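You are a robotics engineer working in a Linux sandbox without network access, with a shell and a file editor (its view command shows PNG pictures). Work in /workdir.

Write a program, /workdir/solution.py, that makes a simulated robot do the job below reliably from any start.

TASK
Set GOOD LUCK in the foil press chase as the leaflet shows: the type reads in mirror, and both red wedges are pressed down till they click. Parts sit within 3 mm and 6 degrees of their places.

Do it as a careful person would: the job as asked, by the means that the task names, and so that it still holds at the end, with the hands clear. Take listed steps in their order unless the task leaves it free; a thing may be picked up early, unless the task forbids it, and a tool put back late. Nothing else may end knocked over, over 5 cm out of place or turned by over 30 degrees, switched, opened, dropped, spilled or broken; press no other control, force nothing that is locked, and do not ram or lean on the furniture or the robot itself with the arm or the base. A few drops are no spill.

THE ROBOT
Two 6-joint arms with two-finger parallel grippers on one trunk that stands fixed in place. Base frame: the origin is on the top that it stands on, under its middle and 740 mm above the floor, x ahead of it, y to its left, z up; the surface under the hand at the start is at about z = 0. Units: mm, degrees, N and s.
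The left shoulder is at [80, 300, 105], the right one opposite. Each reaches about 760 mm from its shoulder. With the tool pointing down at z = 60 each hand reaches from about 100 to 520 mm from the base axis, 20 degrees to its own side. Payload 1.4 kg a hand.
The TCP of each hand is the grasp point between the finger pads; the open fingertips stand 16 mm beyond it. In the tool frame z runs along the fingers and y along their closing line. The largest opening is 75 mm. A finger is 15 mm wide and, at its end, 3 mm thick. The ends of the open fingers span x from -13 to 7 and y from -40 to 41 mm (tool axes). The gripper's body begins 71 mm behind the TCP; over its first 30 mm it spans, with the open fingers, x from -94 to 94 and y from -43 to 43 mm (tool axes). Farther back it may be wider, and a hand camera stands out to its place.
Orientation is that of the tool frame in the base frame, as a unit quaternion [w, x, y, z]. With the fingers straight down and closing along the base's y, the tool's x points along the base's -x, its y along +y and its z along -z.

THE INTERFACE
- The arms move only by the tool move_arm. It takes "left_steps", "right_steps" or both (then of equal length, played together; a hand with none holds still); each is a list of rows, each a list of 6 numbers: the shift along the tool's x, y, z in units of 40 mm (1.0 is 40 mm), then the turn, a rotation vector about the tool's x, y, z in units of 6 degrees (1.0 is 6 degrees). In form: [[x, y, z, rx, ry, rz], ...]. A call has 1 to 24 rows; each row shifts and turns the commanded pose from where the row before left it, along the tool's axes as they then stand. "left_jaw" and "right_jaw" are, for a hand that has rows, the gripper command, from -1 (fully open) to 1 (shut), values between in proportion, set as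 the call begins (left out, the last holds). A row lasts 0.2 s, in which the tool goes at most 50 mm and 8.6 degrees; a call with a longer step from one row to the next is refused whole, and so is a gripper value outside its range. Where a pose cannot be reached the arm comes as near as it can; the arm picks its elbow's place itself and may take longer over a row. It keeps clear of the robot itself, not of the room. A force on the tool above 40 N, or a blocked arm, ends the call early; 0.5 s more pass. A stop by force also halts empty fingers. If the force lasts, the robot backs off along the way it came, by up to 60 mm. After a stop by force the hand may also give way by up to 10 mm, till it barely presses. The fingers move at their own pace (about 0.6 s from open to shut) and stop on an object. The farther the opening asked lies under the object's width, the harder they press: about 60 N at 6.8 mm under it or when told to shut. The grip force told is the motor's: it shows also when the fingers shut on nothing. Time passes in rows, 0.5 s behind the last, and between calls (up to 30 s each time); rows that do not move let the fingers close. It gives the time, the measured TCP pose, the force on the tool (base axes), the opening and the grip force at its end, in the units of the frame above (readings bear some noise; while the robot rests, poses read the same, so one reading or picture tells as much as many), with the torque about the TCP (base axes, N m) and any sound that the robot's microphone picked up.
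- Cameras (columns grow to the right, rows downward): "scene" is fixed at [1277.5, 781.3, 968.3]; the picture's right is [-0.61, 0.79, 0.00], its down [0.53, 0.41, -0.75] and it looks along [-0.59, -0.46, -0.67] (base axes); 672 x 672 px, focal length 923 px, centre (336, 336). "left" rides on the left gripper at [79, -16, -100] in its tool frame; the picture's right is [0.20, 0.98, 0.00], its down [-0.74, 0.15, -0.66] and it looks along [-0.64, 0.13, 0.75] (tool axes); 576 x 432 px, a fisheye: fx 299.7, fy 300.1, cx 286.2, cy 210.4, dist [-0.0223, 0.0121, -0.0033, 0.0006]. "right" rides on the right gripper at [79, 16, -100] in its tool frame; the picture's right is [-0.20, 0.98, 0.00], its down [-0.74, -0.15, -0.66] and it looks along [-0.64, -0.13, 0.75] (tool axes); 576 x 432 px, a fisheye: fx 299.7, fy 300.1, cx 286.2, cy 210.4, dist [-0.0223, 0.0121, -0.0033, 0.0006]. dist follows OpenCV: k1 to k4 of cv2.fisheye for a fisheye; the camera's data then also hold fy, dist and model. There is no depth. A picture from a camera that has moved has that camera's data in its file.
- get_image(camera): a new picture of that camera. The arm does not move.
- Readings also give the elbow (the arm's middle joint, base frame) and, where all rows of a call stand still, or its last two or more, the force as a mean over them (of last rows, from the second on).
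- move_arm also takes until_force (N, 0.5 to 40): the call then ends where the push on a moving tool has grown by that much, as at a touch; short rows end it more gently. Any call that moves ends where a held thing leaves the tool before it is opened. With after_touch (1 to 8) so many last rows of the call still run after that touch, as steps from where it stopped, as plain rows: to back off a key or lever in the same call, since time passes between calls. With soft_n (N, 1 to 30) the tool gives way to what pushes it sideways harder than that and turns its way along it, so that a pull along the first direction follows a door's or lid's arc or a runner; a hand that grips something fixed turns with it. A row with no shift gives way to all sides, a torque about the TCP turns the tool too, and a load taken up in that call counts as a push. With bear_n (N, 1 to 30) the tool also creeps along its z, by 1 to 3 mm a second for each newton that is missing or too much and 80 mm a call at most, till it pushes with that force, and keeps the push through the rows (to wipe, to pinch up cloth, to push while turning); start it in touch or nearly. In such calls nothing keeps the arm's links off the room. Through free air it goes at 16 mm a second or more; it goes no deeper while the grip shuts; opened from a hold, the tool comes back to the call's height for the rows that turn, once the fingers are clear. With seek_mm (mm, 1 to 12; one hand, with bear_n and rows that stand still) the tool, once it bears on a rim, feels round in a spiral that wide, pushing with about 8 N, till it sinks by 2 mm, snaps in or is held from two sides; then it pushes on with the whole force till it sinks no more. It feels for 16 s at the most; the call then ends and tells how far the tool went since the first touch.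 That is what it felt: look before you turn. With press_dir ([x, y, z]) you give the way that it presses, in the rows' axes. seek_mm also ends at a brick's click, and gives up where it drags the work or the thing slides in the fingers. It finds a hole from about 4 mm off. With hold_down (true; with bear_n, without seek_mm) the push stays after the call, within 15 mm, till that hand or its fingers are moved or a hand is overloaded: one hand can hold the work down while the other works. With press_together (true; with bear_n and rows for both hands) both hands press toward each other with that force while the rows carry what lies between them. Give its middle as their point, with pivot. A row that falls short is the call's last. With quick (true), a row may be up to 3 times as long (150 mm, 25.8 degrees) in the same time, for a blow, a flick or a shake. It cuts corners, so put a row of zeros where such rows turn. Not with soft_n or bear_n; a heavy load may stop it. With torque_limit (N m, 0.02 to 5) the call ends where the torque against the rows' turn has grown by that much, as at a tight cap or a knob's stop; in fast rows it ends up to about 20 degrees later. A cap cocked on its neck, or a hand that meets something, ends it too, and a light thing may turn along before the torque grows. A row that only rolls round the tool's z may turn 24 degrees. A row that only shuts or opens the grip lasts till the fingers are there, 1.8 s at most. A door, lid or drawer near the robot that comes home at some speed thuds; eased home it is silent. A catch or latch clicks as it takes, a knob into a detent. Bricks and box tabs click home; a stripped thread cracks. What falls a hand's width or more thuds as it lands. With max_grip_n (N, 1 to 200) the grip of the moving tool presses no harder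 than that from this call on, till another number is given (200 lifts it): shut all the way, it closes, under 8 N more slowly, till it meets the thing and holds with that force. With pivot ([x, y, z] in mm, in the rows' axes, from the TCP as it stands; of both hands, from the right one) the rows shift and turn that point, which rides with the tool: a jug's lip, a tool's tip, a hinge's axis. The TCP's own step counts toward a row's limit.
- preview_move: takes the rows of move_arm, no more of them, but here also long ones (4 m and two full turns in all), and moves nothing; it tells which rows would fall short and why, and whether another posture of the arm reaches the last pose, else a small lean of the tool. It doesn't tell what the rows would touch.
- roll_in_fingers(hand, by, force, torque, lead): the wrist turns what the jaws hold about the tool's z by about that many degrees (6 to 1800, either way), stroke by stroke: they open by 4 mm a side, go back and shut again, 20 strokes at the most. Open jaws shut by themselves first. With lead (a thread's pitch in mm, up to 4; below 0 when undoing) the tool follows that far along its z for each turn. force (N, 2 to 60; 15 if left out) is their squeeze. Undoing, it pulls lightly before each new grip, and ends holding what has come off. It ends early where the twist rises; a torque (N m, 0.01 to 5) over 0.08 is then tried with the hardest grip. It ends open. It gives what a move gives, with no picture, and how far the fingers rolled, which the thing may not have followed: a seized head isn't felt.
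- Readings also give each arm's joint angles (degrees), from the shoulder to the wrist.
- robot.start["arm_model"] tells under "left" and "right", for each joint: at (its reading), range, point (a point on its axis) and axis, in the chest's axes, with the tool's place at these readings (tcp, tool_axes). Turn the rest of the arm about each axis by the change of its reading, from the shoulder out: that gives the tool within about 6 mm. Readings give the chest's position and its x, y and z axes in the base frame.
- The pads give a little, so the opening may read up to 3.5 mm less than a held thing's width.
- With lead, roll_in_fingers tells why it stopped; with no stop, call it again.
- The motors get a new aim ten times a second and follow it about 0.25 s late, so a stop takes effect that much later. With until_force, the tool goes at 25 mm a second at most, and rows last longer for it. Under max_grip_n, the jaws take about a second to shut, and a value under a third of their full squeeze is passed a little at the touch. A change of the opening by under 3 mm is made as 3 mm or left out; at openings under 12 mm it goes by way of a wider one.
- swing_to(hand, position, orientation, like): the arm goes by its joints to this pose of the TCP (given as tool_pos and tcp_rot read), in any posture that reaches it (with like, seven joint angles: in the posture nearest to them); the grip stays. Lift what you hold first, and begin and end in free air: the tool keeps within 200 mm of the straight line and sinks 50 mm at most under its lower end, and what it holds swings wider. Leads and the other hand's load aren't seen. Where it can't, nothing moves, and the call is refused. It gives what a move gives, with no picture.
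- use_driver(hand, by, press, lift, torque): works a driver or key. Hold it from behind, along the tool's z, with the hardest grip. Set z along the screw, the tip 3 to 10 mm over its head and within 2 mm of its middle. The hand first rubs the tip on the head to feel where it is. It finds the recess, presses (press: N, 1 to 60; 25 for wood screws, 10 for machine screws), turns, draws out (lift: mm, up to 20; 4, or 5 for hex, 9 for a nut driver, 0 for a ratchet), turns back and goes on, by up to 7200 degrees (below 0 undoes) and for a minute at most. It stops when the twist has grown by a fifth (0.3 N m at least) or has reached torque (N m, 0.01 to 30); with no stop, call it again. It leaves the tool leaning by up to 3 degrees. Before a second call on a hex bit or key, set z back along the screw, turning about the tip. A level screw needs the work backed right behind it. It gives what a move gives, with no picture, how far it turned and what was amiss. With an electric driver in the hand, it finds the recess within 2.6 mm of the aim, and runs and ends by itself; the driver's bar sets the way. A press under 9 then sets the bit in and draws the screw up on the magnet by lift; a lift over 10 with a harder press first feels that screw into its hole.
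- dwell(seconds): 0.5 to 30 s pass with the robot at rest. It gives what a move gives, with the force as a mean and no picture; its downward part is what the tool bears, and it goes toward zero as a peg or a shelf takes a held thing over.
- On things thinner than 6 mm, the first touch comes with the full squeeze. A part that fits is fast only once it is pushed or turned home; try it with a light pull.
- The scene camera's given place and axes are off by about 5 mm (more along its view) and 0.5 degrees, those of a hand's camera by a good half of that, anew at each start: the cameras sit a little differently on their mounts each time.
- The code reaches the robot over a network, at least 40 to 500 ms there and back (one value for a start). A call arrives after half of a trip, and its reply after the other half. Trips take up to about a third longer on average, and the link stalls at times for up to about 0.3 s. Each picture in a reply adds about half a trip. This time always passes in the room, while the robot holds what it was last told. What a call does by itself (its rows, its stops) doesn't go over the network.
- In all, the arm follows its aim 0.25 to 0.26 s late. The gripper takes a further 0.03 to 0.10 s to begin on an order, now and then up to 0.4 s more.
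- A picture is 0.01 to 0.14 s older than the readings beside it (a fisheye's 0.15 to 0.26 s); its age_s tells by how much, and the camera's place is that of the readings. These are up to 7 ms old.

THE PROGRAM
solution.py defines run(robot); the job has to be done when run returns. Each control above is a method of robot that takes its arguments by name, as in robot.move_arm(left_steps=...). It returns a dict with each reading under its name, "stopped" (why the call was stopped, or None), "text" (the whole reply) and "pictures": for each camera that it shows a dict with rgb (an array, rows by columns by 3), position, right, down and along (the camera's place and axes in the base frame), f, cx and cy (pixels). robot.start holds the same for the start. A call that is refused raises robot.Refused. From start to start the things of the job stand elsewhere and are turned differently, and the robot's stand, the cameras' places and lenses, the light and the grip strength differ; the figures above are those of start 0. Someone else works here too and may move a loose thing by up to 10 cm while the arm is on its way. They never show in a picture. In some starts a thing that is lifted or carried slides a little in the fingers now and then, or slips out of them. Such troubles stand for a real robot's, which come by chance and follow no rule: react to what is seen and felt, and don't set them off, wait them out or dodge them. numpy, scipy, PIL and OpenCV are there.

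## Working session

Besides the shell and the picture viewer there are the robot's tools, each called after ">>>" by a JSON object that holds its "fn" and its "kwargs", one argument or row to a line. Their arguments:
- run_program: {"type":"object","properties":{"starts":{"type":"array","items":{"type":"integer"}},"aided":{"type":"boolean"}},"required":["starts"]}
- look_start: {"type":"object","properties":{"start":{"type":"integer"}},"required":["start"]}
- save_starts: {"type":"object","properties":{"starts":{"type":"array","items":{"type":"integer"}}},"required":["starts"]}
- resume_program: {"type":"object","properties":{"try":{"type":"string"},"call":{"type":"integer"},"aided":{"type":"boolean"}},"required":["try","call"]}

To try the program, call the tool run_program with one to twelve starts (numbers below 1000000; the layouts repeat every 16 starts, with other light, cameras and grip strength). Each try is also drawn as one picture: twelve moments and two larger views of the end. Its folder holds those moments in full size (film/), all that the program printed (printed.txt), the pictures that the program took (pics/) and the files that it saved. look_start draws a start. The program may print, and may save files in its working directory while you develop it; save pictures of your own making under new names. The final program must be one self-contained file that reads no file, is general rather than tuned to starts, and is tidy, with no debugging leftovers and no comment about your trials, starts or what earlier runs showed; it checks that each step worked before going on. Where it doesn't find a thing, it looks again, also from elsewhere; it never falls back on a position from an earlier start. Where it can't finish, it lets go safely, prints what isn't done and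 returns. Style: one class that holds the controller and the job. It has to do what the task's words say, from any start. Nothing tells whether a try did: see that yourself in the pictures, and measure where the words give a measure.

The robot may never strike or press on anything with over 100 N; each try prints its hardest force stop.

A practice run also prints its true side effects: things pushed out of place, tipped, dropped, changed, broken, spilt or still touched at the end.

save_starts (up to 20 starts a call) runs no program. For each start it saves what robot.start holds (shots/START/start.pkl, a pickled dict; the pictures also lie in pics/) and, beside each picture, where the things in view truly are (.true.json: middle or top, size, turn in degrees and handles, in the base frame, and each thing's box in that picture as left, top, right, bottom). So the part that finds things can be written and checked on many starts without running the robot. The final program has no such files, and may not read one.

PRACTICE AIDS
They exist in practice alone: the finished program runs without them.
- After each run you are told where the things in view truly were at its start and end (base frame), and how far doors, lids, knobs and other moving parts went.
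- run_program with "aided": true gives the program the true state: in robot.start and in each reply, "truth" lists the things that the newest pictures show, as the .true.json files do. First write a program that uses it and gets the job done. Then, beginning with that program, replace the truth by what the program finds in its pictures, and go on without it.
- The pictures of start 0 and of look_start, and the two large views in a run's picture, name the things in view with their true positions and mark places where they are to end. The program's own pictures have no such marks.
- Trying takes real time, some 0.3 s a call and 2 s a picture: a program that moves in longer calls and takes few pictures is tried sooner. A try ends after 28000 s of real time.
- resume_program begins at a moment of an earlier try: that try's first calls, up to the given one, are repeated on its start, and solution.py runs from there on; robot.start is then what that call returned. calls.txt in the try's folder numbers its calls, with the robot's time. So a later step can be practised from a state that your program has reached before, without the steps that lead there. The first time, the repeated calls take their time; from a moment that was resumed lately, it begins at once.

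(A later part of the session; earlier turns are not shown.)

```bash
cd /workdir && cat src/e_state.py src/f_motion.py
```

```text
class TypeSetter:
    """Keeps a map of the bench, works the arms and sets the type."""

    def __init__(self, robot):
        self.robot, self.reply = robot, robot.start
        self.command = {hand: self.reading(hand) for hand in SIDE}
        self.joints = {hand: solve(hand, self.command[hand]) for hand in SIDE}
        self.pictured = dict(self.joints)
        self.mount = dict(MOUNT)
        self.jaw = {hand: self.reply[hand + "_opening"] for hand in SIDE}
        self.held = {hand: None for hand in SIDE}
        self.barred = {hand: [] for hand in SIDE}
        self.chase = self.leaflet = None
        self.parts, self.views, self.last_seen, self.clicks = [], {}, {}, 0
        self.outlook, self.stands, self.scanned, self.working = {}, [], np.zeros(len(BENCH), bool), None
        self.random = np.random.default_rng(0)
        # One Kalman filter holds the errors of the arms and of the scene camera, and the things' places.
        self.state, self.covariance = np.zeros(0), np.zeros((0, 0))
        self.slots = {hand: self.add_states(ERROR_MEANS, ERROR_SIZES) for hand in SIDE}
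        self.slots["scene"] = self.add_states(np.zeros(6), [5, 5, 12, 0.5, 0.5, 0.5])
        for hand in SIDE:
            self.learn(lambda errors: true_frames(hand, self.joints[hand], errors)[3, :3, 3], self.slots[hand],
                       self.command[hand][:3, 3], 5 ** 2 * np.eye(3))

    # ------------------------------------------------------------ the map

    def add_states(self, values, sizes):
        slots = len(self.state) + np.arange(len(values))
        self.state = np.r_[self.state, values]
        self.covariance = np.pad(self.covariance, (0, len(values)))
        self.covariance[slots, slots] = np.square(sizes)
        return slots

    def learn(self, predict, slots, measured, noise, limit=np.inf):
        """Takes in a measurement, unless it surprises by more than the limit."""
        state, across = self.state, self.covariance[:, slots]
        for _ in range(3):
            value, jacobian = slopes(predict, state[slots])
            news = measured - value + jacobian @ (state - self.state)[slots]
            weight = np.linalg.inv(jacobian @ across[slots] @ jacobian.T + noise)
            state = self.state + across @ jacobian.T @ weight @ news
        if news @ weight @ news > limit:
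            return False
        self.state = state
        self.covariance = self.covariance - across @ jacobian.T @ weight @ jacobian @ across.T
        return True

    def loosen(self, hand):
        """The joints' play is known the less, the farther they have turned since the last picture."""
        slots = self.slots[hand][PLAY]
        kept = np.exp(-np.abs(self.joints[hand] - self.pictured[hand]) / 6 - 0.03)
        self.state[slots] *= kept
        self.covariance[slots] *= kept[:, None]
        self.covariance[:, slots] *= kept
        self.covariance[slots, slots] += (1 - kept ** 2) * ERROR_SIZES[PLAY] ** 2
        self.pictured[hand] = self.joints[hand]

    def errors(self, hand):
        return self.state[self.slots[hand]]

    def reading(self, hand):
        w, x, y, z = self.reply[hand + "_tcp_rot"]
        pose = shift(*self.reply[hand + "_tool_pos"])
        pose[:3, :3] = Rotation.from_quat([x, y, z, w]).as_matrix()
        return pose

    def tool(self, hand):
        """Where the tool truly is."""
        return true_frames(hand, self.joints[hand], self.errors(hand))[3]

    def new_thing(self, name, shape, pose):
        thing = Record(name=name, shape=shape, slots=self.add_states(np.zeros(3), np.zeros(3)), seen=None, seat=None)
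        self.lay(thing, pose)
        return thing

    def lay(self, thing, pose, doubt=100.0):
        """Notes that a thing lies on the bench at about this pose."""
        thing.where = "bench"
        thing.face, self.state[thing.slots] = place_of(thing.shape, pose)
        self.covariance[thing.slots] = self.covariance[:, thing.slots] = 0
        self.covariance[thing.slots, thing.slots] = doubt ** 2

    def knows(self, part):
        return any(part is other for other in self.parts)

    def forget(self, part):
        self.last_seen[part.name] = self.middle_of(part)
        self.parts = [other for other in self.parts if other is not part]
        self.held = {hand: None if held is part else held for hand, held in self.held.items()}

    def pose_of(self, thing):
        if thing.where == "bench":
            return lying(thing.shape, thing.face, self.state[thing.slots])
        return (self.pose_of(self.chase) if thing.where == "chase" else self.tool(thing.where)) @ thing.local

    def middle_of(self, thing):
        return carry(self.pose_of(thing), thing.shape.middle)

    # ------------------------------------------------------------ looking

    def camera_pose(self, view, errors):
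        if view.camera == "scene":
            return view.read @ twist(errors)
        return true_frames(view.camera, view.joints, errors)[3] @ self.mount[view.camera]

    def take_view(self, camera, picture=None):
        view = self.views[camera] = make_view(picture or self.robot.get_image(camera=camera)["pictures"][camera])
        view.camera, view.read = camera, view.pose
        if camera in SIDE:
            view.joints = self.joints[camera] = solve(camera, view.read @ invert(MOUNT[camera]))
            view.fingers = fingers_shape(self.reply[camera + "_opening"])
            self.loosen(camera)
        self.aim(view)
        for hand in SIDE:
            if hand != camera:
                frames = true_frames(hand, self.joints[hand], self.errors(hand))
                cover_balls(view, arm_balls(frames, hand_balls(hand, self.jaw[hand])))
        return view

    def aim(self, view):
        """Gives a view the camera's pose as it is now known, and what stands in its way."""
        view.pose = self.camera_pose(view, self.state[self.slots[view.camera]])
        view.blockers = [(np.eye(4), POLE[:1] + TURRETS)]
        if view.camera in SIDE:
            view.blockers.append((view.pose @ invert(self.mount[view.camera]), view.fingers.solids))

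    def neighbours(self, thing, point):
        things = self.parts + [self.chase, self.leaflet]
        return [(self.pose_of(other), other.shape.solids) for other in things if other and other is not thing
                and (other.shape.kind == "leaflet" or np.linalg.norm((self.middle_of(other) - point)[:2]) < 200)]

    def hidden_by_leaflet(self, camera, points, margin):
        if not self.leaflet:
            return np.zeros(len(points), bool)
        back = invert(self.pose_of(self.leaflet))
        return is_hidden(carry(back, camera[:3, 3]), carry(back, points), LEAFLET.solids, margin)

    def find_fingers(self, view):
        """Finds how the camera sits on the gripper, from the outline of the fingers."""
        hand = view.camera
        tool = view.pose @ invert(MOUNT[hand])
        poses = [shift(*depth * view.pose[:3, 2]) @ tool for depth in range(-9, 10, 3)]
        fit = best_fit(view, view.fingers, poses, 9, (3, 3, 4, 0.25, 0.25, 0.25), (), tool)
        if fit and fit.quality > 0.7:
            self.mount[hand] = invert(fit.pose) @ view.pose
            self.aim(view)
            self.outlook[hand] = cv2.erode(view.clear & 1 - silhouette(view, fit.pose, view.fingers.solids),
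                                           np.ones((31, 31)), borderValue=0)

    def note(self, view, thing, fit, limit=np.inf):
        """Learns from where a view shows a thing on the bench."""
        seen_from, middle = view.pose, carry(fit.pose, thing.shape.middle)
        sight = np.r_[middle - view.pose[:3, 3], 0, 0, 0]
        range_error, sizes = {"chase": (0.001, [0.1] * 3 + [0.08] * 3), "leaflet": (0.01, [2] * 3 + [0.7] * 3),
                              "bar": (0.03, [0.7] * 3 + [3, 3, 0.5])}.get(thing.shape.kind, (0.015, [0.4] * 3 + [3, 3, 1]))
        noise = fit.covariance + np.diag(np.square(sizes)) + range_error ** 2 * np.outer(sight, sight)

        def miss(values):
            pose = seen_from @ invert(self.camera_pose(view, values[:-3])) @ lying(thing.shape, thing.face, values[-3:])
            return untwist(about(-middle, pose @ invert(fit.pose)))

        taken = self.learn(miss, np.r_[self.slots[view.camera], thing.slots], np.zeros(6), noise, limit)
        self.aim(view)
        return taken

    def doubt(self, view, thing):
        """How far a thing may show from where it is expected: three shifts and three turns."""
        slots = np.r_[self.slots[view.camera], thing.slots]
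        middle, back = self.middle_of(thing), invert(self.pose_of(thing))

        def miss(values):
            pose = view.pose @ invert(self.camera_pose(view, values[:-3])) @ lying(thing.shape, thing.face, values[-3:])
            return untwist(about(-middle, pose @ back))

        jacobian = slopes(miss, self.state[slots])[1]
        return np.sqrt(np.diag(jacobian @ self.covariance[np.ix_(slots, slots)] @ jacobian.T))

    def track(self, view, thing, sought=False):
        """Looks for a thing where it was. A part that is plainly gone is struck off the map."""
        pose, shape, middle = self.pose_of(thing), thing.shape, self.middle_of(thing)
        others = self.neighbours(thing, middle)
        edges = visible_edges(view, shape, pose, others)
        is_part = shape.kind not in ("chase", "leaflet")
        if edges.share < (0.6 if is_part and not sought else 0.25) or (is_part and not sought and not in_range(view, middle)):
            return
        doubt = self.doubt(view, thing)
        turns = np.arange(-1, 1.01, 0.25) * 2.5 * doubt[5] if doubt[5] > 1 else [0]
        poses = [about(middle, turn(Z, angle)) @ pose for angle in turns]
        fit = thing.name != "block" and best_fit(view, shape, poses, 3 * doubt[:3].max() + 3,
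                                                 2 * doubt + [2, 2, 2, 0.5, 0.5, 3], others, pose)
        plain = edges.share > 0.9 and in_range(view, middle)
        if fit and (shape.kind != "type" or not plain or reads_as(view, thing.name, fit.pose)):
            thing.seen = view
            if not self.note(view, thing, fit, 30 if is_part else 80) and is_part:
                self.lay(thing, fit.pose)
                self.note(view, thing, fit)
        elif is_part and plain:
            self.forget(thing)

    def discover(self, view):
        """Adds the parts that a view shows and the map lacks."""
        covers = [(self.pose_of(thing), thing.shape.solids) for thing in [self.chase, self.leaflet] + self.parts
                  if thing and (thing.where != "bench" or thing.seen is view or thing.shape.kind in ("chase", "leaflet"))]
        for kind, point in find_spots(view, covers + [(np.eye(4), PLATES)]):
            near = [part for part in self.parts if part.where == "bench" and part.shape.kind == kind
                    and np.linalg.norm(self.middle_of(part) - point) < (75 if kind == "bar" else 20)]
            if any(part.seen is view for part in near) or kind in ("spacer", "bar") and self.hidden_by_leaflet(view.pose, point[None], 10):
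                continue
            others = self.neighbours(near[0] if near else None, point)
            found = recognise(view, kind, point, (10, 10, 5, 1, 1, 10), others)
            if found and found[1].share > 0.8:
                name, fit = found
                self.parts = [part for part in self.parts if all(part is not old for old in near)]
                self.parts.append(self.new_thing(name, SHAPES[name], fit.pose))
                self.parts[-1].seen = view
                self.note(view, self.parts[-1], fit)
            elif kind in ("type", "wedge") and not near:
                self.parts.append(self.new_thing("block", SHAPES["block"], shift(*point[:2])))
                self.lay(self.parts[-1], shift(*point[:2]), 5)

    def find_held(self, view, thorough):
        """Measures how a held part sits between the fingers."""
        part, tool = self.held[view.camera], view.pose @ invert(self.mount[view.camera])
        poses = [tool @ about(PAD * Z, turn(Y, angle)) @ part.local for angle in range(-12, 13, 4)]
        fit = best_fit(view, part.shape, poses, 4, (3, 0.5, 1.5, 0.5, 4, 0.5), (), tool @ part.grip, axes=tool, least=0.4)
        if thorough and not fit and part.name != "spacer":
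            poses = [tool @ shift(z=slide) @ about(PAD * Z, turn(Y, angle)) @ part.local
                     for angle in range(-42, 43, 6) for slide in (0, 6)]
            fit = best_fit(view, part.shape, poses, 10, (6, 0.5, 6, 0.5, 12, 0.5), (), tries=6, axes=tool)
            part.grip = invert(tool) @ fit.pose if fit else part.grip
        if fit:
            part.local, part.seen = invert(tool) @ fit.pose, view

    def find_seated(self, view, part, sought):
        """Measures how a part lies in the chase. One that was seen in its seat can only have slid along the row."""
        chase, pose = self.pose_of(self.chase), self.pose_of(part)
        others = self.neighbours(part, pose[:3, 3])
        if visible_edges(view, part.shape, pose, others).share < 0.25 or not in_range(view, pose[:3, 3]):
            return
        rest = pose if part.seat is None else chase @ shift(self.offset(part, part.seat)[0]) @ part.seat @ self.facing(part, pose)
        poses = [pose] + [shift(*along * chase[:3, 0]) @ rest for along in (0, -3, 3, -6, 6, -9)]
        spread = (6, 2, 2.5, 5, 5, 5) if sought or part.seat is None else (6, 1, 0.5, 1, 1, 2)
        fit = best_fit(view, part.shape, poses, 3, spread, others, rest, axes=chase, least=0.3 if part.name == "bar" else 0.45)
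        if fit:
            part.local, part.seen = invert(chase) @ fit.pose, view

    def look(self, hand, thorough=True, sought=None):
        """Takes a picture with a hand's camera and brings the map up to date."""
        view = self.take_view(hand)
        if self.held[hand]:
            self.find_held(view, thorough)
        self.track(view, self.chase)
        if sought and sought.where == "bench":
            self.track(view, sought, True)
        if thorough:
            if self.leaflet:
                self.track(view, self.leaflet)
            for part in sorted(self.parts, key=lambda part: np.linalg.norm(self.middle_of(part) - view.pose[:3, 3])):
                if part.where == "bench" and part is not sought:
                    self.track(view, part)
                elif part.where == "chase" and self.chase.seen is view:
                    self.find_seated(view, part, part.seen is None)
            self.discover(view)
            self.scanned |= self.shown(hand, self.tool(hand)) > 0.3
        return view

    # ------------------------------------------------------------ moving

    def take_reply(self, reply):
        self.reply = reply
        self.joints = {hand: solve(hand, self.reading(hand)) for hand in SIDE}
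        self.clicks += "snap" in reply.get("heard", "")

    def send(self, hand, poses, step=40.0, rest=1, **options):
        """Leads the commanded pose through these poses, given as they read. Tells why it stopped, if it did."""
        path = [self.command[hand]]
        for pose in poses:
            start, whole = path[-1], untwist(invert(path[-1]) @ pose)
            count = int(max(np.linalg.norm(whole[:3]) / step, np.linalg.norm(whole[3:]) / min(8, step / 2))) + 1
            path += [start @ twist(whole * (i + 1) / count) for i in range(count)]
        path += [path[-1]] * rest
        for first in range(0, len(path) - 1, 24):
            piece = path[first:first + 25]
            self.take_reply(self.robot.move_arm(**{hand + "_steps": rows_between(piece)}, **options))
            self.command[hand] = self.reading(hand) if self.reply["stopped"] else piece[-1]
            part = self.held[hand]
            if part and not self.grips(hand, part.width):
                self.forget(part)
                raise RuntimeError(f"the {part.name} slipped out of the fingers")
            if self.reply["stopped"]:
                break
        return self.reply["stopped"]

    def grips(self, hand, width):
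        return -4.5 < self.reply[hand + "_opening"] - width < 3

    def arrived(self, hand):
        """Whether a hand in free air has followed its command; if not, the command stays where the hand is."""
        length, angle = gap(self.reading(hand), self.command[hand])
        if length > 10 or angle > 3:
            self.command[hand] = self.reading(hand)
        return length <= 10 and angle <= 3 and not self.reply["stopped"]

    def set_jaw(self, hand, opening):
        self.send(hand, [], rest=1, **{hand + "_jaw": float(1 - 2 * opening / WIDEST)})
        self.jaw[hand] = self.reply[hand + "_opening"]

    def read_as(self, hand, pose):
        """What the tool reads when it is truly at this pose."""
        joints = joints_to_read(hand, pose, self.errors(hand))
        if leeway(joints) < -1:
            raise RuntimeError("out of reach")
        return arm_frames(hand, joints)[3]

    def room(self, hand, without=None, parked=False):
        """What an arm has to keep clear of, each with its margin."""
        other = OTHER[hand]
        joints = joints_to_read(other, aimed(other, *PARKED), self.errors(other)) if parked else self.joints[other]
        balls = arm_balls(true_frames(other, joints, self.errors(other)), hand_balls(other, WIDEST)[:25])
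        sideways = [self.middle_of(part)[1] for part in self.parts if part.name != "block"] + [0]
        walls = [(0, 0, 1, -1.5), (1, 0, 0, 110), (0, -1, 0, max(480, max(sideways) + 170)),
                 (0, 1, 0, max(480, 170 - min(sideways)))]
        planes = [np.tile(wall, (8, 1)) for wall in walls]
        groups = [(np.eye(4), POLE + TURRETS, 12), (np.eye(4), PLATES, 0)]
        for thing in self.parts + [self.chase, self.leaflet]:
            if thing and thing is not without and thing.where not in SIDE:
                margin = {"chase": 0.8, "leaflet": 12}.get(thing.shape.kind, 2.5 if thing.where == "bench" else 0.6)
                groups.append((self.pose_of(thing), thing.shape.solids, margin))
        for pose, solids, margin in groups:
            planes += [np.resize(body.planes, (8, 4)) @ invert(pose) - [0, 0, 0, margin] for body in solids]
        return Record(planes=np.array(planes), balls=balls + [0, 0, 0, 14])

    def clearance_at(self, hand, joints, tool_balls, room):
        """How far an arm keeps from the room, from its own upper arm and from the postures that are barred."""
        frames = true_frames(hand, joints, self.errors(hand))
        x, y, z, radius = carry_balls(invert(frames[0]) @ frames[3], tool_balls).T
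        own = np.linalg.norm([x, y, z - z.clip(0, UPPER_ARM)], axis=0) - 0.5 * radius - 45
        barred = [4 * (np.linalg.norm((joints - posture) * [1, 1, 1, 0.7, 0.5, 0.3]) - 4) for posture in self.barred[hand]]
        return min(clearance(arm_balls(frames, tool_balls)[1:], room), own.min(), *barred)

    def allows(self, hand, path):
        """Asks the robot whether it would follow these joint angles near its own body; bars what it would not."""
        poses = [self.command[hand]] + [arm_frames(hand, joints)[3] for joints in path]
        if not any(is_cramped(hand, joints) for joints in path):
            return True
        kept = np.unique(np.linspace(0, len(path), 25).round().astype(int))
        text = self.robot.preview_move(**{hand + "_steps": rows_between([poses[i] for i in kept])})["text"]
        short = re.search(r"fall short: row (\d+)", text)
        if short:
            self.barred[hand].append(path[kept[int(short[1])] - 1])
        return not short

    def sweep(self, hand, start, goal):
        """Joint angles from start to goal, a row apart, along which the tool's height changes evenly."""
        ends = [arm_frames(hand, joints)[3] for joints in (start, goal)]
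        length, angle = gap(*ends)
        count = int(max(length / 30, angle / 7, np.abs(goal - start).max() / 7)) + 1
        path = []
        for share in np.linspace(0, 1, count + 1)[1:]:
            joints = start + share * (goal - start)
            pose = arm_frames(hand, joints)[3]
            pose[2, 3] = (1 - share) * ends[0][2, 3] + share * ends[1][2, 3]
            path.append(solve(hand, pose) if leeway(solve(hand, pose)) > 2 else joints)
        return path

    def find_path(self, hand, goal):
        """A free way from here to a pose, as joint angles."""
        balls, room, errors = hand_balls(hand, max(self.jaw[hand], 25)), self.room(hand), self.errors(hand)
        if self.held[hand]:
            corners = self.held[hand].shape.solids[0].corners
            points = np.unique([a + share * (b - a) for a in corners for b in corners[:2] for share in (0, 0.3, 0.7)], axis=0)
            balls = np.r_[balls, carry_balls(self.held[hand].local, np.c_[points, np.zeros(len(points))])]
        here = self.tool(hand)
        stops = [here, goal] + [above(pose, height) for pose in (here, goal) for height in (20, 50)]
        swings = [self.joints[hand][0], solve(hand, goal)[0]]
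        stops += [aimed(hand, self.random.uniform(min(swings) - 20, max(swings) + 20), *self.random.uniform(
            (170, 80, -110, -20), (400, 170, 110, 20))) for _ in range(70)]
        nodes = joints_to_read(hand, np.array(stops), errors)
        nodes[0] = self.joints[hand]
        if leeway(nodes[1]) < 0:
            raise RuntimeError("out of reach")
        if any(np.abs(nodes[1] - posture).max() < 2 for posture in self.barred[hand]):
            raise RuntimeError("the robot's body is in the way")
        spare = [self.clearance_at(hand, joints, balls, room) if i < 2 or leeway(joints) > 3 else -1
                 for i, joints in enumerate(nodes)]
        kept = [i for i in range(len(nodes)) if i < 2 or spare[i] > 8]
        lengths = np.linalg.norm((nodes[kept, None] - nodes[kept]) * [1.5, 1.5, 1.2, 1, 1, 0.6], axis=-1) + 3
        legs = {}
        for _ in range(400):
            total, before = dijkstra(lengths, indices=1, return_predecessors=True)
            if not np.isfinite(total[0]):
                break
            chain = [0]
            while chain[-1] != 1:
                chain.append(before[chain[-1]])
            for a, b in zip(chain, chain[1:]):
                if (a, b) not in legs:
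                    legs[a, b] = self.sweep(hand, nodes[kept[a]], nodes[kept[b]])
                    wanted = [min(7, spare[kept[a]] - 1)] + [7] * len(legs[a, b])
                    if any(self.clearance_at(hand, joints, balls, room) < least
                           for joints, least in zip(legs[a, b][:-1], wanted)):
                        lengths[a, b] = lengths[b, a] = 0
                        break
            else:
                return [joints for leg in zip(chain, chain[1:]) for joints in legs[leg]]
        raise RuntimeError("no free way")

    def travel(self, hand, goal, opening=None):
        """Takes a hand through free air to a pose; the other one is parked first."""
        self.park(OTHER[hand])
        self.working = hand
        self.drive(hand, goal, opening)

    def park(self, hand):
        if gap(self.tool(hand), aimed(hand, *PARKED))[0] > 40:
            self.drive(hand, aimed(hand, *PARKED))

    def drive(self, hand, goal, opening=None):
        paths = (self.find_path(hand, goal) for _ in range(6))
        poses = [arm_frames(hand, joints)[3] for joints in next((path for path in paths if self.allows(hand, path)), [])]
        if not poses:
            raise RuntimeError("the robot's body is in the way")
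        stopped = self.send(hand, poses, 48, rest=2)
        if not self.arrived(hand):
            raise RuntimeError(stopped or "the arm fell short")
        if opening is not None and abs(opening - self.jaw[hand]) > 2:
            self.set_jaw(hand, opening)
```

```bash
cd /workdir && cat src/g_plan.py src/h_job.py
```

```text
    # ------------------------------------------------------------ searching

    def shown(self, hand, tool):
        """How well the hand's camera would show each point of the bench from this pose, from 0 to 1."""
        view = Record(**{**vars(self.views[hand]), "pose": tool @ self.mount[hand]})
        eye = view.pose[:3, 3]
        clear = sample(self.outlook[hand], pixels_of(view, np.eye(4), BENCH)[None], cv2.INTER_NEAREST)[0] > 0
        clear &= in_range(view, BENCH) & ~is_hidden(eye, BENCH, POLE[:1] + TURRETS, 5)
        clear &= ~self.hidden_by_leaflet(view.pose, BENCH, 5)
        return clear * ((420 - np.linalg.norm(BENCH - eye, axis=1)) / 160).clip(0, 1)

    def survey(self, is_done, centre, spread=220.0, pictures=30):
        """Looks over the bench, from the centre outwards, until is_done() holds."""
        tools = ((hand, aimed(hand, *stand)) for hand in self.outlook for stand in STANDS)
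        self.stands = self.stands or [(hand, tool, self.shown(hand, tool)) for hand, tool in tools
                                      if leeway(solve(hand, tool)) > 9]
        stands, wanted = list(self.stands), np.exp(-np.linalg.norm(BENCH - centre, axis=1) / spread)
        while stands and pictures and not is_done():
            doubtful = sum(np.linalg.norm(BENCH - self.middle_of(part), axis=1) < 30
                           for part in self.parts if part.name == "block")
            worth = [shown @ (wanted * (1 + 10 * doubtful)) / (1 + np.abs(solve(hand, tool) - self.joints[hand]).max() / 200
                                                               + 0.5 * (hand != self.working))
                     for hand, tool, shown in stands]
            for index in np.argsort(worth)[::-1]:
                (hand, tool, shown), stands[index] = stands[index], None
                if self.is_free(hand, tool, WIDEST, self.room(hand, parked=True), 15, (0,)):
                    break
            else:
                break
            stands, pictures = [stand for stand in stands if stand], pictures - 1
            try:
                self.travel(hand, tool, WIDEST)
            except RuntimeError:
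                continue
            self.look(hand)
            wanted *= 1 - 0.9 * shown
        return is_done()

    # ------------------------------------------------------------ planning

    def free_spots(self, part):
        """Places on the bench where a part may be put down to be taken afresh."""
        known = np.array([self.middle_of(thing) for thing in self.parts + [self.chase] if thing.name != "block"])
        room = self.room("left", without=part, parked=True)
        room.planes = room.planes[1:]
        radius = np.linalg.norm(part.shape.size[:2]) / 2 + (10 if part.name == "bar" else 24)
        spots = [spot for spot in BENCH[self.scanned] if np.linalg.norm(known - spot, axis=1).min() < 160
                 and abs(spot[1]) < 390 and clearance(np.r_[spot[:2], 2, radius][None], room) > 0]
        chosen = [self.middle_of(part)] * (part.where == "bench")
        for spot in sorted(spots, key=lambda spot: np.linalg.norm(spot - known[-1])):
            if len(chosen) < 22 and all(np.linalg.norm(other - spot) > 55 for other in chosen):
                chosen.append(spot)
        return chosen

    def is_free(self, hand, tool, opening, room, spare=0.0, heights=(0, 12, LIFT)):
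        """Whether an arm keeps clear of everything at this pose and on the way down to it."""
        balls, errors = hand_balls(hand, opening), self.errors(hand)
        return all(self.clearance_at(hand, joints_to_read(hand, above(tool, height), errors), balls, room) > spare
                   for height in heights)

    def would_reach(self, hand, tool):
        """Whether the robot would let a hand come down to this pose."""
        hover, goal = joints_to_read(hand, np.array([above(tool, LIFT), above(tool, -2)]), self.errors(hand))
        if not is_cramped(hand, goal):
            return True
        self.park(OTHER[hand])
        wide = solve(hand, aimed(hand, min(goal[0], 45), 330, 120))
        if self.allows(hand, np.r_[np.linspace(self.joints[hand], wide, 4)[1:], np.linspace(wide, hover, 5)[1:], [goal]]):
            return True
        self.barred[hand].append(goal)
        return False

    def hold_costs(self, poses, grasps, usable, least, skew=0):
        """The cost of each hand and grasp at each of a part's poses; infinite where the joints can't."""
        tools = skewed(poses[:, None] @ grasps.poses[usable], skew)
        lean = np.degrees(np.arccos(-tools[..., 2, 2].clip(-1, 1)))
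        costs = np.full((len(poses), 2, len(usable)), np.inf)
        for side, hand in enumerate(SIDE):
            low, high = (joints_to_read(hand, at, self.errors(hand)) for at in (tools, above(tools, LIFT)))
            room = np.minimum(leeway(low), leeway(high))
            cost = 6 + grasps.costs[usable] + (lean / 25) ** 2 + (14 - room).clip(0) / 4 + (low[..., 2] - 130).clip(0) / 5
            costs[:, side, usable] = np.where((room >= least) & (hand in self.outlook), cost, np.inf)
        return costs.reshape(len(poses), -1)

    def plan(self, part, seat, skew=0):
        """The next move that brings a part towards its seat, by way of the bench if need be.

        The part's poses and the holds on it form a graph, in which the cheapest chain is sought."""
        grasps, hands = list_grasps(part.name), list(SIDE)
        rooms = {hand: self.room(hand, part, parked=True) for hand in hands}
        seats = [self.pose_of(self.chase) @ seat @ turn(Z, yaw) for yaw in ((0, 180) if part.name in TWO_WAY else (0,))]
        poses = np.array([self.pose_of(part)] + seats)
        ends = len(poses)

        def hold(column):
            return hands[column // len(grasps.poses)], column % len(grasps.poses)

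        @cache
        def fits(row, column):
            hand, index = hold(column)
            tool = skewed(poses[row] @ grasps.poses[index], 0 if row else skew)
            opening = grasps.widths[index] + (RELEASE if 0 < row < ends else GAPE + abs(skew) / 2)
            return self.is_free(hand, tool, opening, rooms[hand])

        costs = np.concatenate([self.hold_costs(poses[:1], grasps, grasps.on_face[part.face], 1.5, skew)]
                               + [self.hold_costs(pose[None], grasps, usable, 4) for pose, usable in zip(seats, grasps.seating)])
        for row, column in np.argwhere(np.isfinite(costs)):
            if not fits(row, column):
                costs[row, column] = np.inf
        if not np.isfinite(costs[0]).any():
            return None
        if not np.isfinite(costs[0] + costs[1:].min(0)).any():
            faces = sorted({0, part.face} | ({1, 2} if part.face == 5 else set()))
            traits = np.c_[grasps.poses[:, :3, :3].reshape(-1, 9).round(3) + 0.0, grasps.on_face[faces].T,
                           np.isfinite(costs).reshape(2 * ends, -1).T]
            distinct = np.isin(np.arange(len(traits)), np.unique(traits, axis=0, return_index=True)[1])
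            for face, spot in product(faces, self.free_spots(part)):
                rests = np.array([lying(part.shape, face, np.r_[spot[:2], yaw]) for yaw in range(0, 360, 15)])
                detour = np.linalg.norm(spot - self.middle_of(self.chase)) / 400
                costs = np.r_[costs, self.hold_costs(rests, grasps, grasps.on_face[face] & distinct, 7) + detour]
                poses = np.r_[poses, rests]
        links = cheapest_chain(costs, range(1, ends), fits)
        if not links:
            return None
        hand, index = hold(links[0][1])
        return Record(hand=hand, grasp=grasps.poses[index], width=grasps.widths[index], skew=skew,
                      goal=poses[links[1][0]], seats=links[1][0] < ends, count=len(links) // 2)


    # ------------------------------------------------------------ the job

    def find_fixtures(self):
        """Finds the chase and the leaflet's stand; the arms draw back if they hide one of them."""
        for hand in SIDE:
            self.find_fingers(self.take_view(hand))
        for swing, roll in ((-12, 40), (-30, 75), (15, 0), (None, None)):
            for camera in ["scene", *self.outlook]:
                missing = [shape for shape in (CHASE, LEAFLET) if not getattr(self, shape.kind)]
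                view = missing and self.take_view(camera)
                for shape in missing:
                    fit = find_fixture(view, shape)
                    if fit:
                        setattr(self, shape.kind, self.new_thing(shape.kind, shape, fit.pose))
                        self.note(view, getattr(self, shape.kind), fit)
            if self.chase and self.leaflet and len(self.outlook) == 2 or swing is None:
                break
            for hand, side in SIDE.items():
                self.drive(hand, aimed(hand, swing, *PARKED[1:], roll=-side * roll))
                if hand not in self.outlook:
                    self.find_fingers(self.take_view(hand))
        if not (self.chase and self.outlook):
            raise RuntimeError("the chase was not found")

    def loose(self, name):
        return [part for part in self.parts if part.name == name and part.seat is None]

    def has_all(self):
        wanted = [name for name, _ in seats()]
        return all(sum(part.name == name for part in self.parts) >= wanted.count(name) for name in wanted)

    def find(self, name):
        """Makes sure that a loose part of this name is on the map."""
        chase = self.middle_of(self.chase)
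        if not (self.survey(lambda: self.loose(name), self.last_seen.get(name, chase), 90, 8)
                or self.survey(lambda: self.loose(name), chase, 300)):
            raise RuntimeError("it was not found")

    def recover(self):
        """Gets the working hand clear and empty."""
        hand = self.working
        if hand and self.tool(hand)[2, 3] < 50:
            self.rise(hand)
        if hand and self.held[hand]:
            self.put_aside(self.held[hand])

    def set_part(self, name, seat):
        """Brings a part of this name into its seat, move by move, and starts afresh after a trouble."""
        troubles = []
        for _ in range(14):
            try:
                if troubles:
                    self.recover()
                self.find(name)
                part, move = self.choose(name, seat)
                if not move:
                    self.drag(part)
                elif self.grip(part, move):
                    self.rise(move.hand)
                    if not move.seats:
                        self.set_down(part, move.goal)
                    elif self.insert(part, seat, move.goal):
                        return part
            except RuntimeError as trouble:
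                troubles.append(str(trouble))
                if troubles.count(troubles[-1]) > 3:
                    break
        raise RuntimeError(", ".join(dict.fromkeys(troubles)) or "it did not get into its seat")

    def do_step(self, name, seat):
        clicks = self.clicks
        part = self.set_part(name, seat)
        for attempt in range(3):
            if name == "wedge" and self.clicks == clicks:
                self.lock(part, attempt)
        if name == "wedge" and self.clicks == clicks:
            raise RuntimeError("it did not click")

    def let_go(self):
        """Leaves both hands empty and clear of the work."""
        for act in (self.recover, lambda: self.park("left"), lambda: self.park("right")):
            try:
                act()
            except RuntimeError as trouble:
                print("While drawing back:", trouble)

    def do_job(self):
        steps = seats()
        try:
            self.find_fixtures()
            self.survey(self.has_all, self.middle_of(self.chase))
            while steps:
                self.do_step(*steps[0])
                steps.pop(0)
            print("GOOD LUCK is set, and both wedges have clicked.")
        except (RuntimeError, self.robot.Refused) as trouble:
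            print(f"Stopped at the {steps[0][0]}: {trouble}. Not done:", ", ".join(name for name, _ in steps))
        finally:
            self.let_go()


def run(robot):
    TypeSetter(robot).do_job()
```

```bash
cd /workdir && cat src/g_plan2.py; cat dev/harness.py
```

```text
    def choose(self, name, seat):
        """The part of this name that is easiest to set, and its next move; no move if none can be taken."""
        for skew in (0, 15, -15, 30, -30, 42, -42):
            for _ in range(6):
                moves = [(part, self.plan(part, seat, skew)) for part in self.loose(name)]
                moves = [(part, move) for part, move in moves if move]
                if not moves:
                    break
                part, move = min(moves, key=lambda pair: pair[1].count)
                if all(self.would_reach(move.hand, tool) for tool in (self.grasp_pose(part, move), move.goal @ move.grasp)):
                    return part, move
        return self.loose(name)[0], None

    def grasp_pose(self, part, move):
        return skewed(self.pose_of(part) @ move.grasp, move.skew)

    def can_work(self, hand, tool, opening, room, spare=0.0, least=2.0):
        """Whether a hand can come down to a pose, for its joints and for the room."""
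        joints = joints_to_read(hand, np.array([tool, above(tool, LIFT)]), self.errors(hand))
        return hand in self.outlook and leeway(joints).min() > least and self.is_free(hand, tool, opening, room, spare)

    # ------------------------------------------------------------ handling

    def glide(self, hand, *poses, step=8.0):
        """Leads the tool along straight lines through true poses."""
        return self.send(hand, [self.read_as(hand, pose) for pose in poses], step)

    def lead(self, part, *poses, step=8.0):
        """Leads a held part through poses."""
        return self.glide(part.where, *[pose @ invert(part.local) for pose in poses], step=step)

    def rise(self, hand):
        self.glide(hand, above(self.tool(hand), LIFT))
        self.arrived(hand)

    def grip(self, part, move):
        """Shuts the fingers on a loose part. Tells whether they have it."""
        hand, opening = move.hand, move.width + GAPE + abs(move.skew) / 2
        planned = self.grasp_pose(part, move)

        def stayed():
            return self.knows(part) and max(gap(planned, self.grasp_pose(part, move))) < 10

        self.travel(hand, above(planned, LIFT), opening)
        self.look(hand, True, part)
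        if not stayed() or not self.can_work(hand, self.grasp_pose(part, move), opening, self.room(hand, part), -2.5, 0):
            return False
        self.glide(hand, self.grasp_pose(part, move))
        if not self.arrived(hand):
            self.barred[hand].append(joints_to_read(hand, planned, self.errors(hand)))
            raise RuntimeError("the hand did not get down")
        self.look(hand, False, part)
        if stayed():
            tool = self.grasp_pose(part, move)
            miss = (tool - self.tool(hand))[:3, 3]
            if np.linalg.norm(miss) > 2:
                self.glide(hand, shift(*0.5 * miss.clip(-8, 8)) @ tool)
            self.set_jaw(hand, 0)
        if not stayed() or not self.grips(hand, move.width):
            self.set_jaw(hand, opening)
            self.forget(part)
            self.rise(hand)
            return False
        miss = untwist(invert(self.tool(hand) @ shift(z=PAD)) @ self.grasp_pose(part, move) @ shift(z=PAD))
        part.grip = part.local = about(PAD * Z, twist(miss * [1, 0, 1, 0, 1, 0])) @ invert(move.grasp)
        part.where, part.width, self.held[hand] = hand, move.width, part
        return True

    def bring(self, part, pose, gape):
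        """Carries a held part to well above a pose and looks. Tells whether the way down is free."""
        hand = part.where
        self.travel(hand, above(pose @ invert(part.local), LIFT))
        self.look(hand)
        return self.can_work(hand, pose @ invert(part.local), part.width + gape, self.room(hand), -3.5, 0)

    def release(self, part, gape):
        hand = part.where
        self.glide(hand, self.tool(hand))
        self.held[hand] = None
        self.set_jaw(hand, part.width + gape)

    def set_down(self, part, pose):
        if not self.bring(part, pose, GAPE):
            raise RuntimeError("no room to put it down")
        self.lead(part, shift(z=8) @ pose, shift(z=-2) @ pose)
        self.leave(part, 2)

    def leave(self, part, doubt):
        """Lets go of a part that stands on the bench, and looks where it is."""
        hand, landed = part.where, self.pose_of(part)
        self.release(part, GAPE)
        self.lay(part, landed, doubt)
        self.rise(hand)
        self.look(hand, True, part)

    def put_aside(self, part):
        """Puts a held part down wherever its hand can."""
        hand, room = part.where, self.room(part.where, parked=True)
        now = self.pose_of(part)
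        rests = [lying(part.shape, face, np.r_[spot[:2], yaw]) for face in {part.face, place_of(part.shape, now)[0]}
                 for spot in self.free_spots(part) for yaw in range(0, 360, 30)]
        for rest in sorted(rests, key=lambda rest: sum(gap(now, rest))):
            tool = rest @ invert(part.local)
            if self.can_work(hand, tool, part.width + GAPE, room, -1, 5) and self.would_reach(hand, tool):
                return self.set_down(part, rest)
        raise RuntimeError(f"no place for the {part.name}")

    def plan_drag(self, part):
        """A slight hold on a part, and a stroke that draws it over the bench towards the chase."""
        pose, middle = self.pose_of(part), self.middle_of(part)
        inward = unit((self.middle_of(self.chase) - middle) * [1, 1, 0])
        ends = carry(pose, [part.shape.middle + x * X for x in ((-55, 0, 55) if part.name == "bar" else (0,))])
        rooms = {hand: self.room(hand, part, parked=True) for hand in SIDE}
        others = Record(planes=rooms["left"].planes[1:], balls=rooms["left"].balls)
        strokes = [carry(turn(Z, bend), DRAG * inward) for bend in (0, 25, -25, 50, -50, 85, -85)]
        strokes = [stroke for stroke in strokes if clearance(np.array(
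            [np.r_[(end + share * stroke)[:2], 5, 17] for end in ends for share in (0.3, 0.65, 1)]), others) > 0]
        for hand in sorted(SIDE, key=lambda hand: np.linalg.norm(middle - ROOT[hand])):
            draws = self.random.uniform(-1, 1, (12000, 7))
            for spread in (0.2, 0.1, 0.05, 0.03, 0.02, 0.02):
                nips = make_nips(part.shape, part.face, draws)
                tools = skewed(pose @ nips.poses, nips.skews)
                room = leeway(joints_to_read(hand, np.array([tools, above(tools, LIFT)]), self.errors(hand))).min(0)
                faults = nips.faults + (1.6 - room).clip(0)
                if sum(faults == 0) > 1000:
                    break
                best = draws[np.argsort(faults, kind="stable")[:300]]
                draws = self.random.normal(np.tile(best, (40, 1)), spread).clip(-1, 1)
            costs = nips.costs + (10 - room).clip(0) / 4
            for index in sorted(np.nonzero(faults == 0)[0][:1500], key=costs.__getitem__):
                tool, opening = tools[index], nips.widths[index] + GAPE + abs(nips.skews[index]) / 2
                for stroke in strokes if self.can_work(hand, tool, opening, rooms[hand], 0, 1.5) else ():
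                    if (all(self.can_work(hand, shift(*share * stroke) @ tool, opening, rooms[hand]) for share in (0.5, 1))
                            and self.would_reach(hand, tool)):
                        return Record(hand=hand, grasp=nips.poses[index], width=nips.widths[index],
                                      skew=nips.skews[index], stroke=stroke)
        raise RuntimeError("it is out of reach")

    def drag(self, part):
        """Draws a part that no hand can take up to where one can."""
        move = self.plan_drag(part)
        if self.grip(part, move):
            self.glide(move.hand, shift(*move.stroke + Z) @ self.tool(move.hand))
            self.leave(part, 5)

    # ------------------------------------------------------------ in the chase

    def facing(self, part, pose):
        """Half a turn for a part that serves either way round and points against the chase's x."""
        return turn(Z, 180 * (part.name in TWO_WAY and pose[:3, 0] @ self.pose_of(self.chase)[:3, 0] < 0))

    def offset(self, part, seat):
        """How far a part is from its seat, in the chase's axes."""
        pose = self.pose_of(part)
        return untwist(invert(self.pose_of(self.chase) @ seat) @ pose @ self.facing(part, pose))

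    def row_end(self, seat):
        """How far the row of a seat is filled."""
        return min([part.local[0, 3] - part.shape.size[0] / 2 for part in self.parts
                    if part.seat is not None and part.seat[1, 3] == seat[1, 3]], default=POCKET[0])

    def stages(self, part, seat, attempt):
        """A part's way into its seat: the stages that get it between the walls, and those that get it home.

        Each is an offset from the seat: along the row, outwards, up, and roll, pitch and yaw. The part
        goes in tilted, low edge first, and that edge is led against the wall before it comes level."""
        depth, inside = RIM - FLOOR, -3.0 - attempt
        if part.name == "bar":
            return ([(inside, inside, depth + 3, 8, 3.5, 0), (inside, inside, depth - 4.5, 8, 3.5, 0),
                     (5, 5, depth - 5, 8, 3.5, 0), (4, 1.5, depth - 5, 8, 0, 1.2), (3, 3, depth - 6, 8, 0, -1.2),
                     (0, 0, depth - 7, 0, 0, 0), (0, 0, -4, 0, 0, 0)], [])
        touch = self.row_end(seat) - seat[0, 3] - part.shape.size[0] / 2
        first, then = (touch - 2.5, touch + 0.5) if part.name == "wedge" else (min(touch, 0) - 4.5 - attempt,) * 2
        entry = [(first, inside, depth + 4.5, 7, 0, 0), (then, inside, depth - 3.5, 7, 0, 0),
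                 (then, 6.5, depth - 4.5, 7, 0, 0), (then, 1, depth - 7, 0, 0, 0), (then, 0, 0.5, 0, 0, 0)]
        return entry, [] if part.name == "wedge" else [(10, 0, 1, 0, 0, 0), (3, 0, -3, 0, 0, 0)]

    def enter(self, part, seat, attempt):
        """Leads a held part from above into its seat. Tells whether it got there."""
        hand, side, way = part.where, np.sign(seat[1, 3]) or 1, self.facing(part, self.pose_of(part))
        pivot = np.array([1, side, 0]) * part.shape.size / 2 * (part.name == "bar")
        entry, home = self.stages(part, seat, attempt)

        def pose_at(x, y, z, roll, pitch, yaw):
            tilt = turn(Z, side * yaw) @ turn(Y, pitch) @ turn(X, -side * roll)
            return self.pose_of(self.chase) @ seat @ shift(x, side * y, z) @ about(pivot, tilt) @ way

        self.lead(part, shift(z=13) @ pose_at(*entry[0]), pose_at(*entry[0]))
        self.look(hand, False)
        for stage in entry:
            self.lead(part, pose_at(*stage), step=2)
        if self.offset(part, seat)[2] > {"wedge": 8, "bar": 3.5}.get(part.name, 5):
            return False
        for stage in home:
            self.lead(part, pose_at(*stage), step=2)
        return True

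    def is_seated(self, part, seat):
        along, across, up, *turns = np.abs(self.offset(part, seat))
        return along < 7 and across < 3 and up < (8 if part.name == "wedge" else 3) and max(turns) < 8

    def insert(self, part, seat, goal):
        """Sets a held part into the chase. Tells whether it sits."""
        hand = part.where
        if not self.bring(part, goal, RELEASE):
            raise RuntimeError("it is held awry")
        for attempt in range(3):
            if self.enter(part, seat, attempt):
                break
            self.rise(hand)
            self.look(hand)
        else:
            raise RuntimeError("it would not go in")
        local = invert(self.pose_of(self.chase)) @ self.pose_of(part)
        self.release(part, RELEASE)
        part.where, part.local, part.face, part.seat, part.seen = "chase", local, 0, seat, None
        self.rise(hand)
        self.look(hand)
        if not self.survey(lambda: part.seen, self.middle_of(part), 40, 4):
            self.forget(part)
            raise RuntimeError("it was not seen in the chase")
        part.seat = seat if self.is_seated(part, seat) else None
        return part.seat is not None

    def lock(self, wedge, attempt):
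        """Presses a wedge down with the shut fingertips till it clicks or the force is spent."""
        clicks, room = self.clicks, {hand: self.room(hand, wedge, parked=True) for hand in SIDE}

        def pose_at(yaw, lean):
            top = wedge.seat @ shift((-3, -1.5, -4.5)[attempt], 0, wedge.shape.size[2] + 3)
            return self.pose_of(self.chase) @ top @ turn(Z, yaw) @ turn(Y, lean) @ DOWN @ shift(z=-TIP)

        for lean, hand, yaw in product((0, -10, 10), (self.working, OTHER[self.working]), (180, 90, -90, 135, -135, 0)):
            if (self.can_work(hand, pose_at(yaw, lean), 0, room[hand], least=8)
                    and leeway(solve(hand, shift(z=-PRESS) @ pose_at(yaw, lean))) > 4):
                break
        else:
            raise RuntimeError("no hand can press it")
        self.travel(hand, above(pose_at(yaw, lean), 25), 0)
        self.look(hand, False)
        self.glide(hand, shift(z=6) @ pose_at(yaw, lean))
        self.look(hand, False)
        for depth in range(0, PRESS + 1, 10):
            stopped = self.glide(hand, shift(z=-depth) @ pose_at(yaw, lean), step=4)
            if stopped or self.clicks > clicks or self.reply[hand + "_wrist_force"][2] > 32:
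                break
        self.rise(hand)


# ======== development harness (not part of the final program)
import pickle, os, time, traceback, base64, zlib, sys
np.set_printoptions(precision=2, suppress=True, linewidth=200)
TRACE = []
LOOKS = {}
SAVE_LOOKS = True


_print = print
def print(*a, **k):
    _print(*a, **k); say('PRINT', *a)


def say(*a, **k):
    TRACE.append(' '.join(map(str, a)))
    with open(TRACE_FILE, 'a') as f: f.write(TRACE[-1] + '\n')


TRACE_FILE = 'trace.txt'


class Logged:
    def __init__(s, robot):
        s.r, s.log, s.n, s.truth = robot, [], 0, None
        s.Refused = robot.Refused
        s.start = robot.start
        s.truth = robot.start.get('truth')
        s.log.append(('start', {}, s.strip(robot.start)))

    def strip(s, r):
        r = dict(r)
        r['pictures'] = {c: {**p, 'rgb': cv2.imencode('.png', p['rgb'])[1]} for c, p in r.get('pictures', {}).items()}
        return r

    def __getattr__(s, name):
        def call(**k):
            s.n += 1
            try:
                r = getattr(s.r, name)(**k)
            except s.Refused as e:
                s.log.append((name, k, ('refused', str(e)))); say('REFUSED', e); raise
            s.log.append((name, k, s.strip(r)))
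            if r.get('truth'): s.truth = r['truth']
            if name == 'preview_move':
                if 'short' in r['text']: say(f'  [{s.n}] preview', r['text'][:110])
            elif name != 'get_image':
                if r.get('stopped'): say(f'  [{s.n}] STOPPED', r['stopped'])
                for key in r:
                    if 'sound' in key or 'heard' in key: say(f'  [{s.n}]', key, r[key])
            return r
        return call


def overlay(J, view, tag=''):
    im = view.image.astype(np.uint8)[..., ::-1].copy()
    im = cv2.resize(im, None, fx=2, fy=2, interpolation=cv2.INTER_CUBIC)
    for t in J.parts + [J.chase, J.leaflet]:
        if t:
            for a in visible_edges(view, t.shape, J.pose_of(t)).pixels:
                cv2.circle(im, tuple(np.round(((a + .5) * 2 - .5) * 16).astype(int)), 14,
                           (255, 255, 0) if t.seen is view else (0, 0, 255), -1, cv2.LINE_AA, 4)
    cv2.putText(im, f'{J.robot.n} {tag}', (3, 22), 0, .8, (0, 255, 255), 2)
    os.makedirs(DBG, exist_ok=True)
    cv2.imwrite(f'{DBG}/{J.robot.n:04d}.jpg', im, [cv2.IMWRITE_JPEG_QUALITY, 85])


def describe(a):
    if isinstance(a, Record):
        if hasattr(a, 'shape'): return f'<{a.name}>'
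        if hasattr(a, 'stroke'): return f'<{a.hand} nip {a.grasp[:3, 3].round()} z {a.grasp[:3, 2].round(2)} skew {a.skew:.0f} stroke {a.stroke.round()}>'
        if hasattr(a, 'grasp'): return f'<{a.hand} lean {np.degrees(np.arctan2(-a.grasp[2,0], -a.grasp[2,2])):.0f} seats {a.seats} n {a.count} skew {a.skew} goal {a.goal[:2,3].round()}>'
        return '<rec>'
    if isinstance(a, np.ndarray) and a.shape == (4, 4): return f'{a[:3,3].round(1)}h{heading(a[:,0]):.0f}'
    if callable(a): return "fn"
    if isinstance(a, (list, tuple)): return " ".join(map(describe, a))
    return str(a)[:60]


def traced(name):
    old = getattr(TypeSetter, name, None)
    if not old: return
    def new(J, *a, **k):
        t0 = time.process_time()
        say(f"[{J.robot.n}] {J.reply['clock']:.0f}s > {name}", *map(describe, a), flush=True)
        try:
            r = old(J, *a, **k)
        except RuntimeError as e:
            say(f'[{J.robot.n}] ! {name} raised', e); raise
        if r is not None or name == 'plan': say(f'[{J.robot.n}] < {name}', describe(r), f'cpu {time.process_time() - t0:.1f}')
        return r
    setattr(TypeSetter, name, new)


_look = TypeSetter.look
def look(J, hand, *a, **k):
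    old = list(J.parts)
    if SAVE_LOOKS: LOOKS[J.robot.n + 1] = (freeze(J), hand, [[i for i, p in enumerate(J.parts) if p is x] if isinstance(x, Record) else x for x in a])
    t0 = time.process_time()
    v = _look(J, hand, *a, **k)
    isin = lambda p, l: any(p is o for o in l)
    new = [(p.name, p.face, *J.middle_of(p)[:2].round().astype(int).tolist()) for p in J.parts if not isin(p, old)]
    gone = [p.name for p in old if not isin(p, J.parts)]
    say(f'  [{J.robot.n}] look {hand}', describe(J.tool(hand)), 'C' if J.chase.seen is v else '-', 'L' if J.leaflet and J.leaflet.seen is v else '-',
          ' '.join(p.name + {'bench': '', 'chase': '*'}.get(p.where, '^') for p in J.parts if p.seen is v and isin(p, old)), f'NEW {new}' if new else '', f'GONE {gone}' if gone else '', f'{time.process_time() - t0:.1f}s')
    overlay(J, v)
    return v
TypeSetter.look = look
for _n in ('find_fixtures', 'survey', 'plan', 'grip', 'plan_drag', 'set_down', 'insert', 'set_part', 'lock', 'check', 'let_go', 'drag', 'put_aside', 'recover', 'drive_no', 'enter', 'advance_no'): traced(_n)
DBG = 'dbg'


def show_map(J):
    for p in J.parts: say('   ', p.name, p.where, p.face, J.middle_of(p).round(1), round(heading(J.pose_of(p)[:, 0]), 1))
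    say('    chase', J.state[J.chase.slots], 'leaflet', J.leaflet and J.state[J.leaflet.slots])
    for h in SIDE: say('   ', h, J.errors(h))


def freeze(J):
    d = dict(vars(J)); d.pop('robot'); d['stands'] = []
    d['views'] = {c: Record(**{k: x for k, x in vars(v).items() if k in ('bend', 'focal', 'centre', 'camera')}) for c, v in J.views.items()}
    import copy
    d = copy.copy(d); memo = {}
    def cp(t):
        if t is None: return None
        if id(t) not in memo: memo[id(t)] = Record(**{**vars(t), 'seen': None, 'shape': None})
        return memo[id(t)]
    d['parts'] = [cp(p) for p in J.parts]; d['chase'] = cp(J.chase); d['leaflet'] = cp(J.leaflet)
    d['held'] = {h: cp(p) for h, p in J.held.items()}
    d['reply'] = {k: x for k, x in J.reply.items() if k != 'pictures'}
    return zlib.compress(pickle.dumps(d), 1)


def thaw(J, blob):
    vars(J).update(pickle.loads(zlib.decompress(blob)))
    for p in J.parts: p.shape = SHAPES[p.name]
    J.chase.shape = CHASE
    if J.leaflet: J.leaflet.shape = LEAFLET


def checkpoint(J):
    os.makedirs('ck', exist_ok=True)
    open(f'ck/{J.robot.n}.bin', 'wb').write(freeze(J)); say(f'[{J.robot.n}] checkpoint')


_lead = TypeSetter.lead
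def lead(J, part, *a, **k):
    r = _lead(J, part, *a, **k); h = part.where; seat = J.dev_seat
    if np.linalg.norm(J.offset(part, seat)[:3]) < 25: say(f'    [{J.robot.n}] stage', part.name, 'at', J.offset(part, seat).round(1), 'F', (J.pose_of(J.chase)[:3, :3].T @ J.reply[h + '_wrist_force']).round(1), 'open', J.reply[h + '_opening'])
    return r
TypeSetter.lead = lead
_send = TypeSetter.send
def send(J, *a, **k):
    try: return _send(J, *a, **k)
    except RuntimeError as e: say(f'[{J.robot.n}] !!', e); raise
TypeSetter.send = send
_set_part = TypeSetter.set_part
def set_part(J, *a):
    checkpoint(J); J.dev_seat = a[1]
    r = _set_part(J, *a)
    for p in J.parts:
        if p.seat is a[1] or p.seat is not None and (p.seat == a[1]).all(): say(f'[{J.robot.n}] SEATED', p.name, J.offset(p, p.seat).round(1))
    return r
TypeSetter.set_part = set_part
_held = TypeSetter.find_held
def find_held(J, view, *a):
    p = J.held[view.camera]; g = p.grip; r = _held(J, view, *a)
    if p.where in SIDE: say('    held', p.name, p.seen is view, untwist(about(-PAD * Z, p.local @ invert(g))).round(1), 'WIDE' * (g is not p.grip))
    return r
TypeSetter.find_held = find_held


def experiment(J):
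    J.do_job()


def run(robot):
    R = Logged(robot)
    J = TypeSetter(R)
    try:
        if STATE:
            thaw(J, base64.b64decode(STATE)); R.n = STATE_CALL
        experiment(J)
    except Exception:
        say(traceback.format_exc()); print(traceback.format_exc()[-600:])
    finally:
        try: show_map(J)
        except Exception: pass
        pickle.dump(R.log, open('log.pkl', 'wb')); pickle.dump(LOOKS, open('looks.pkl', 'wb'))
```

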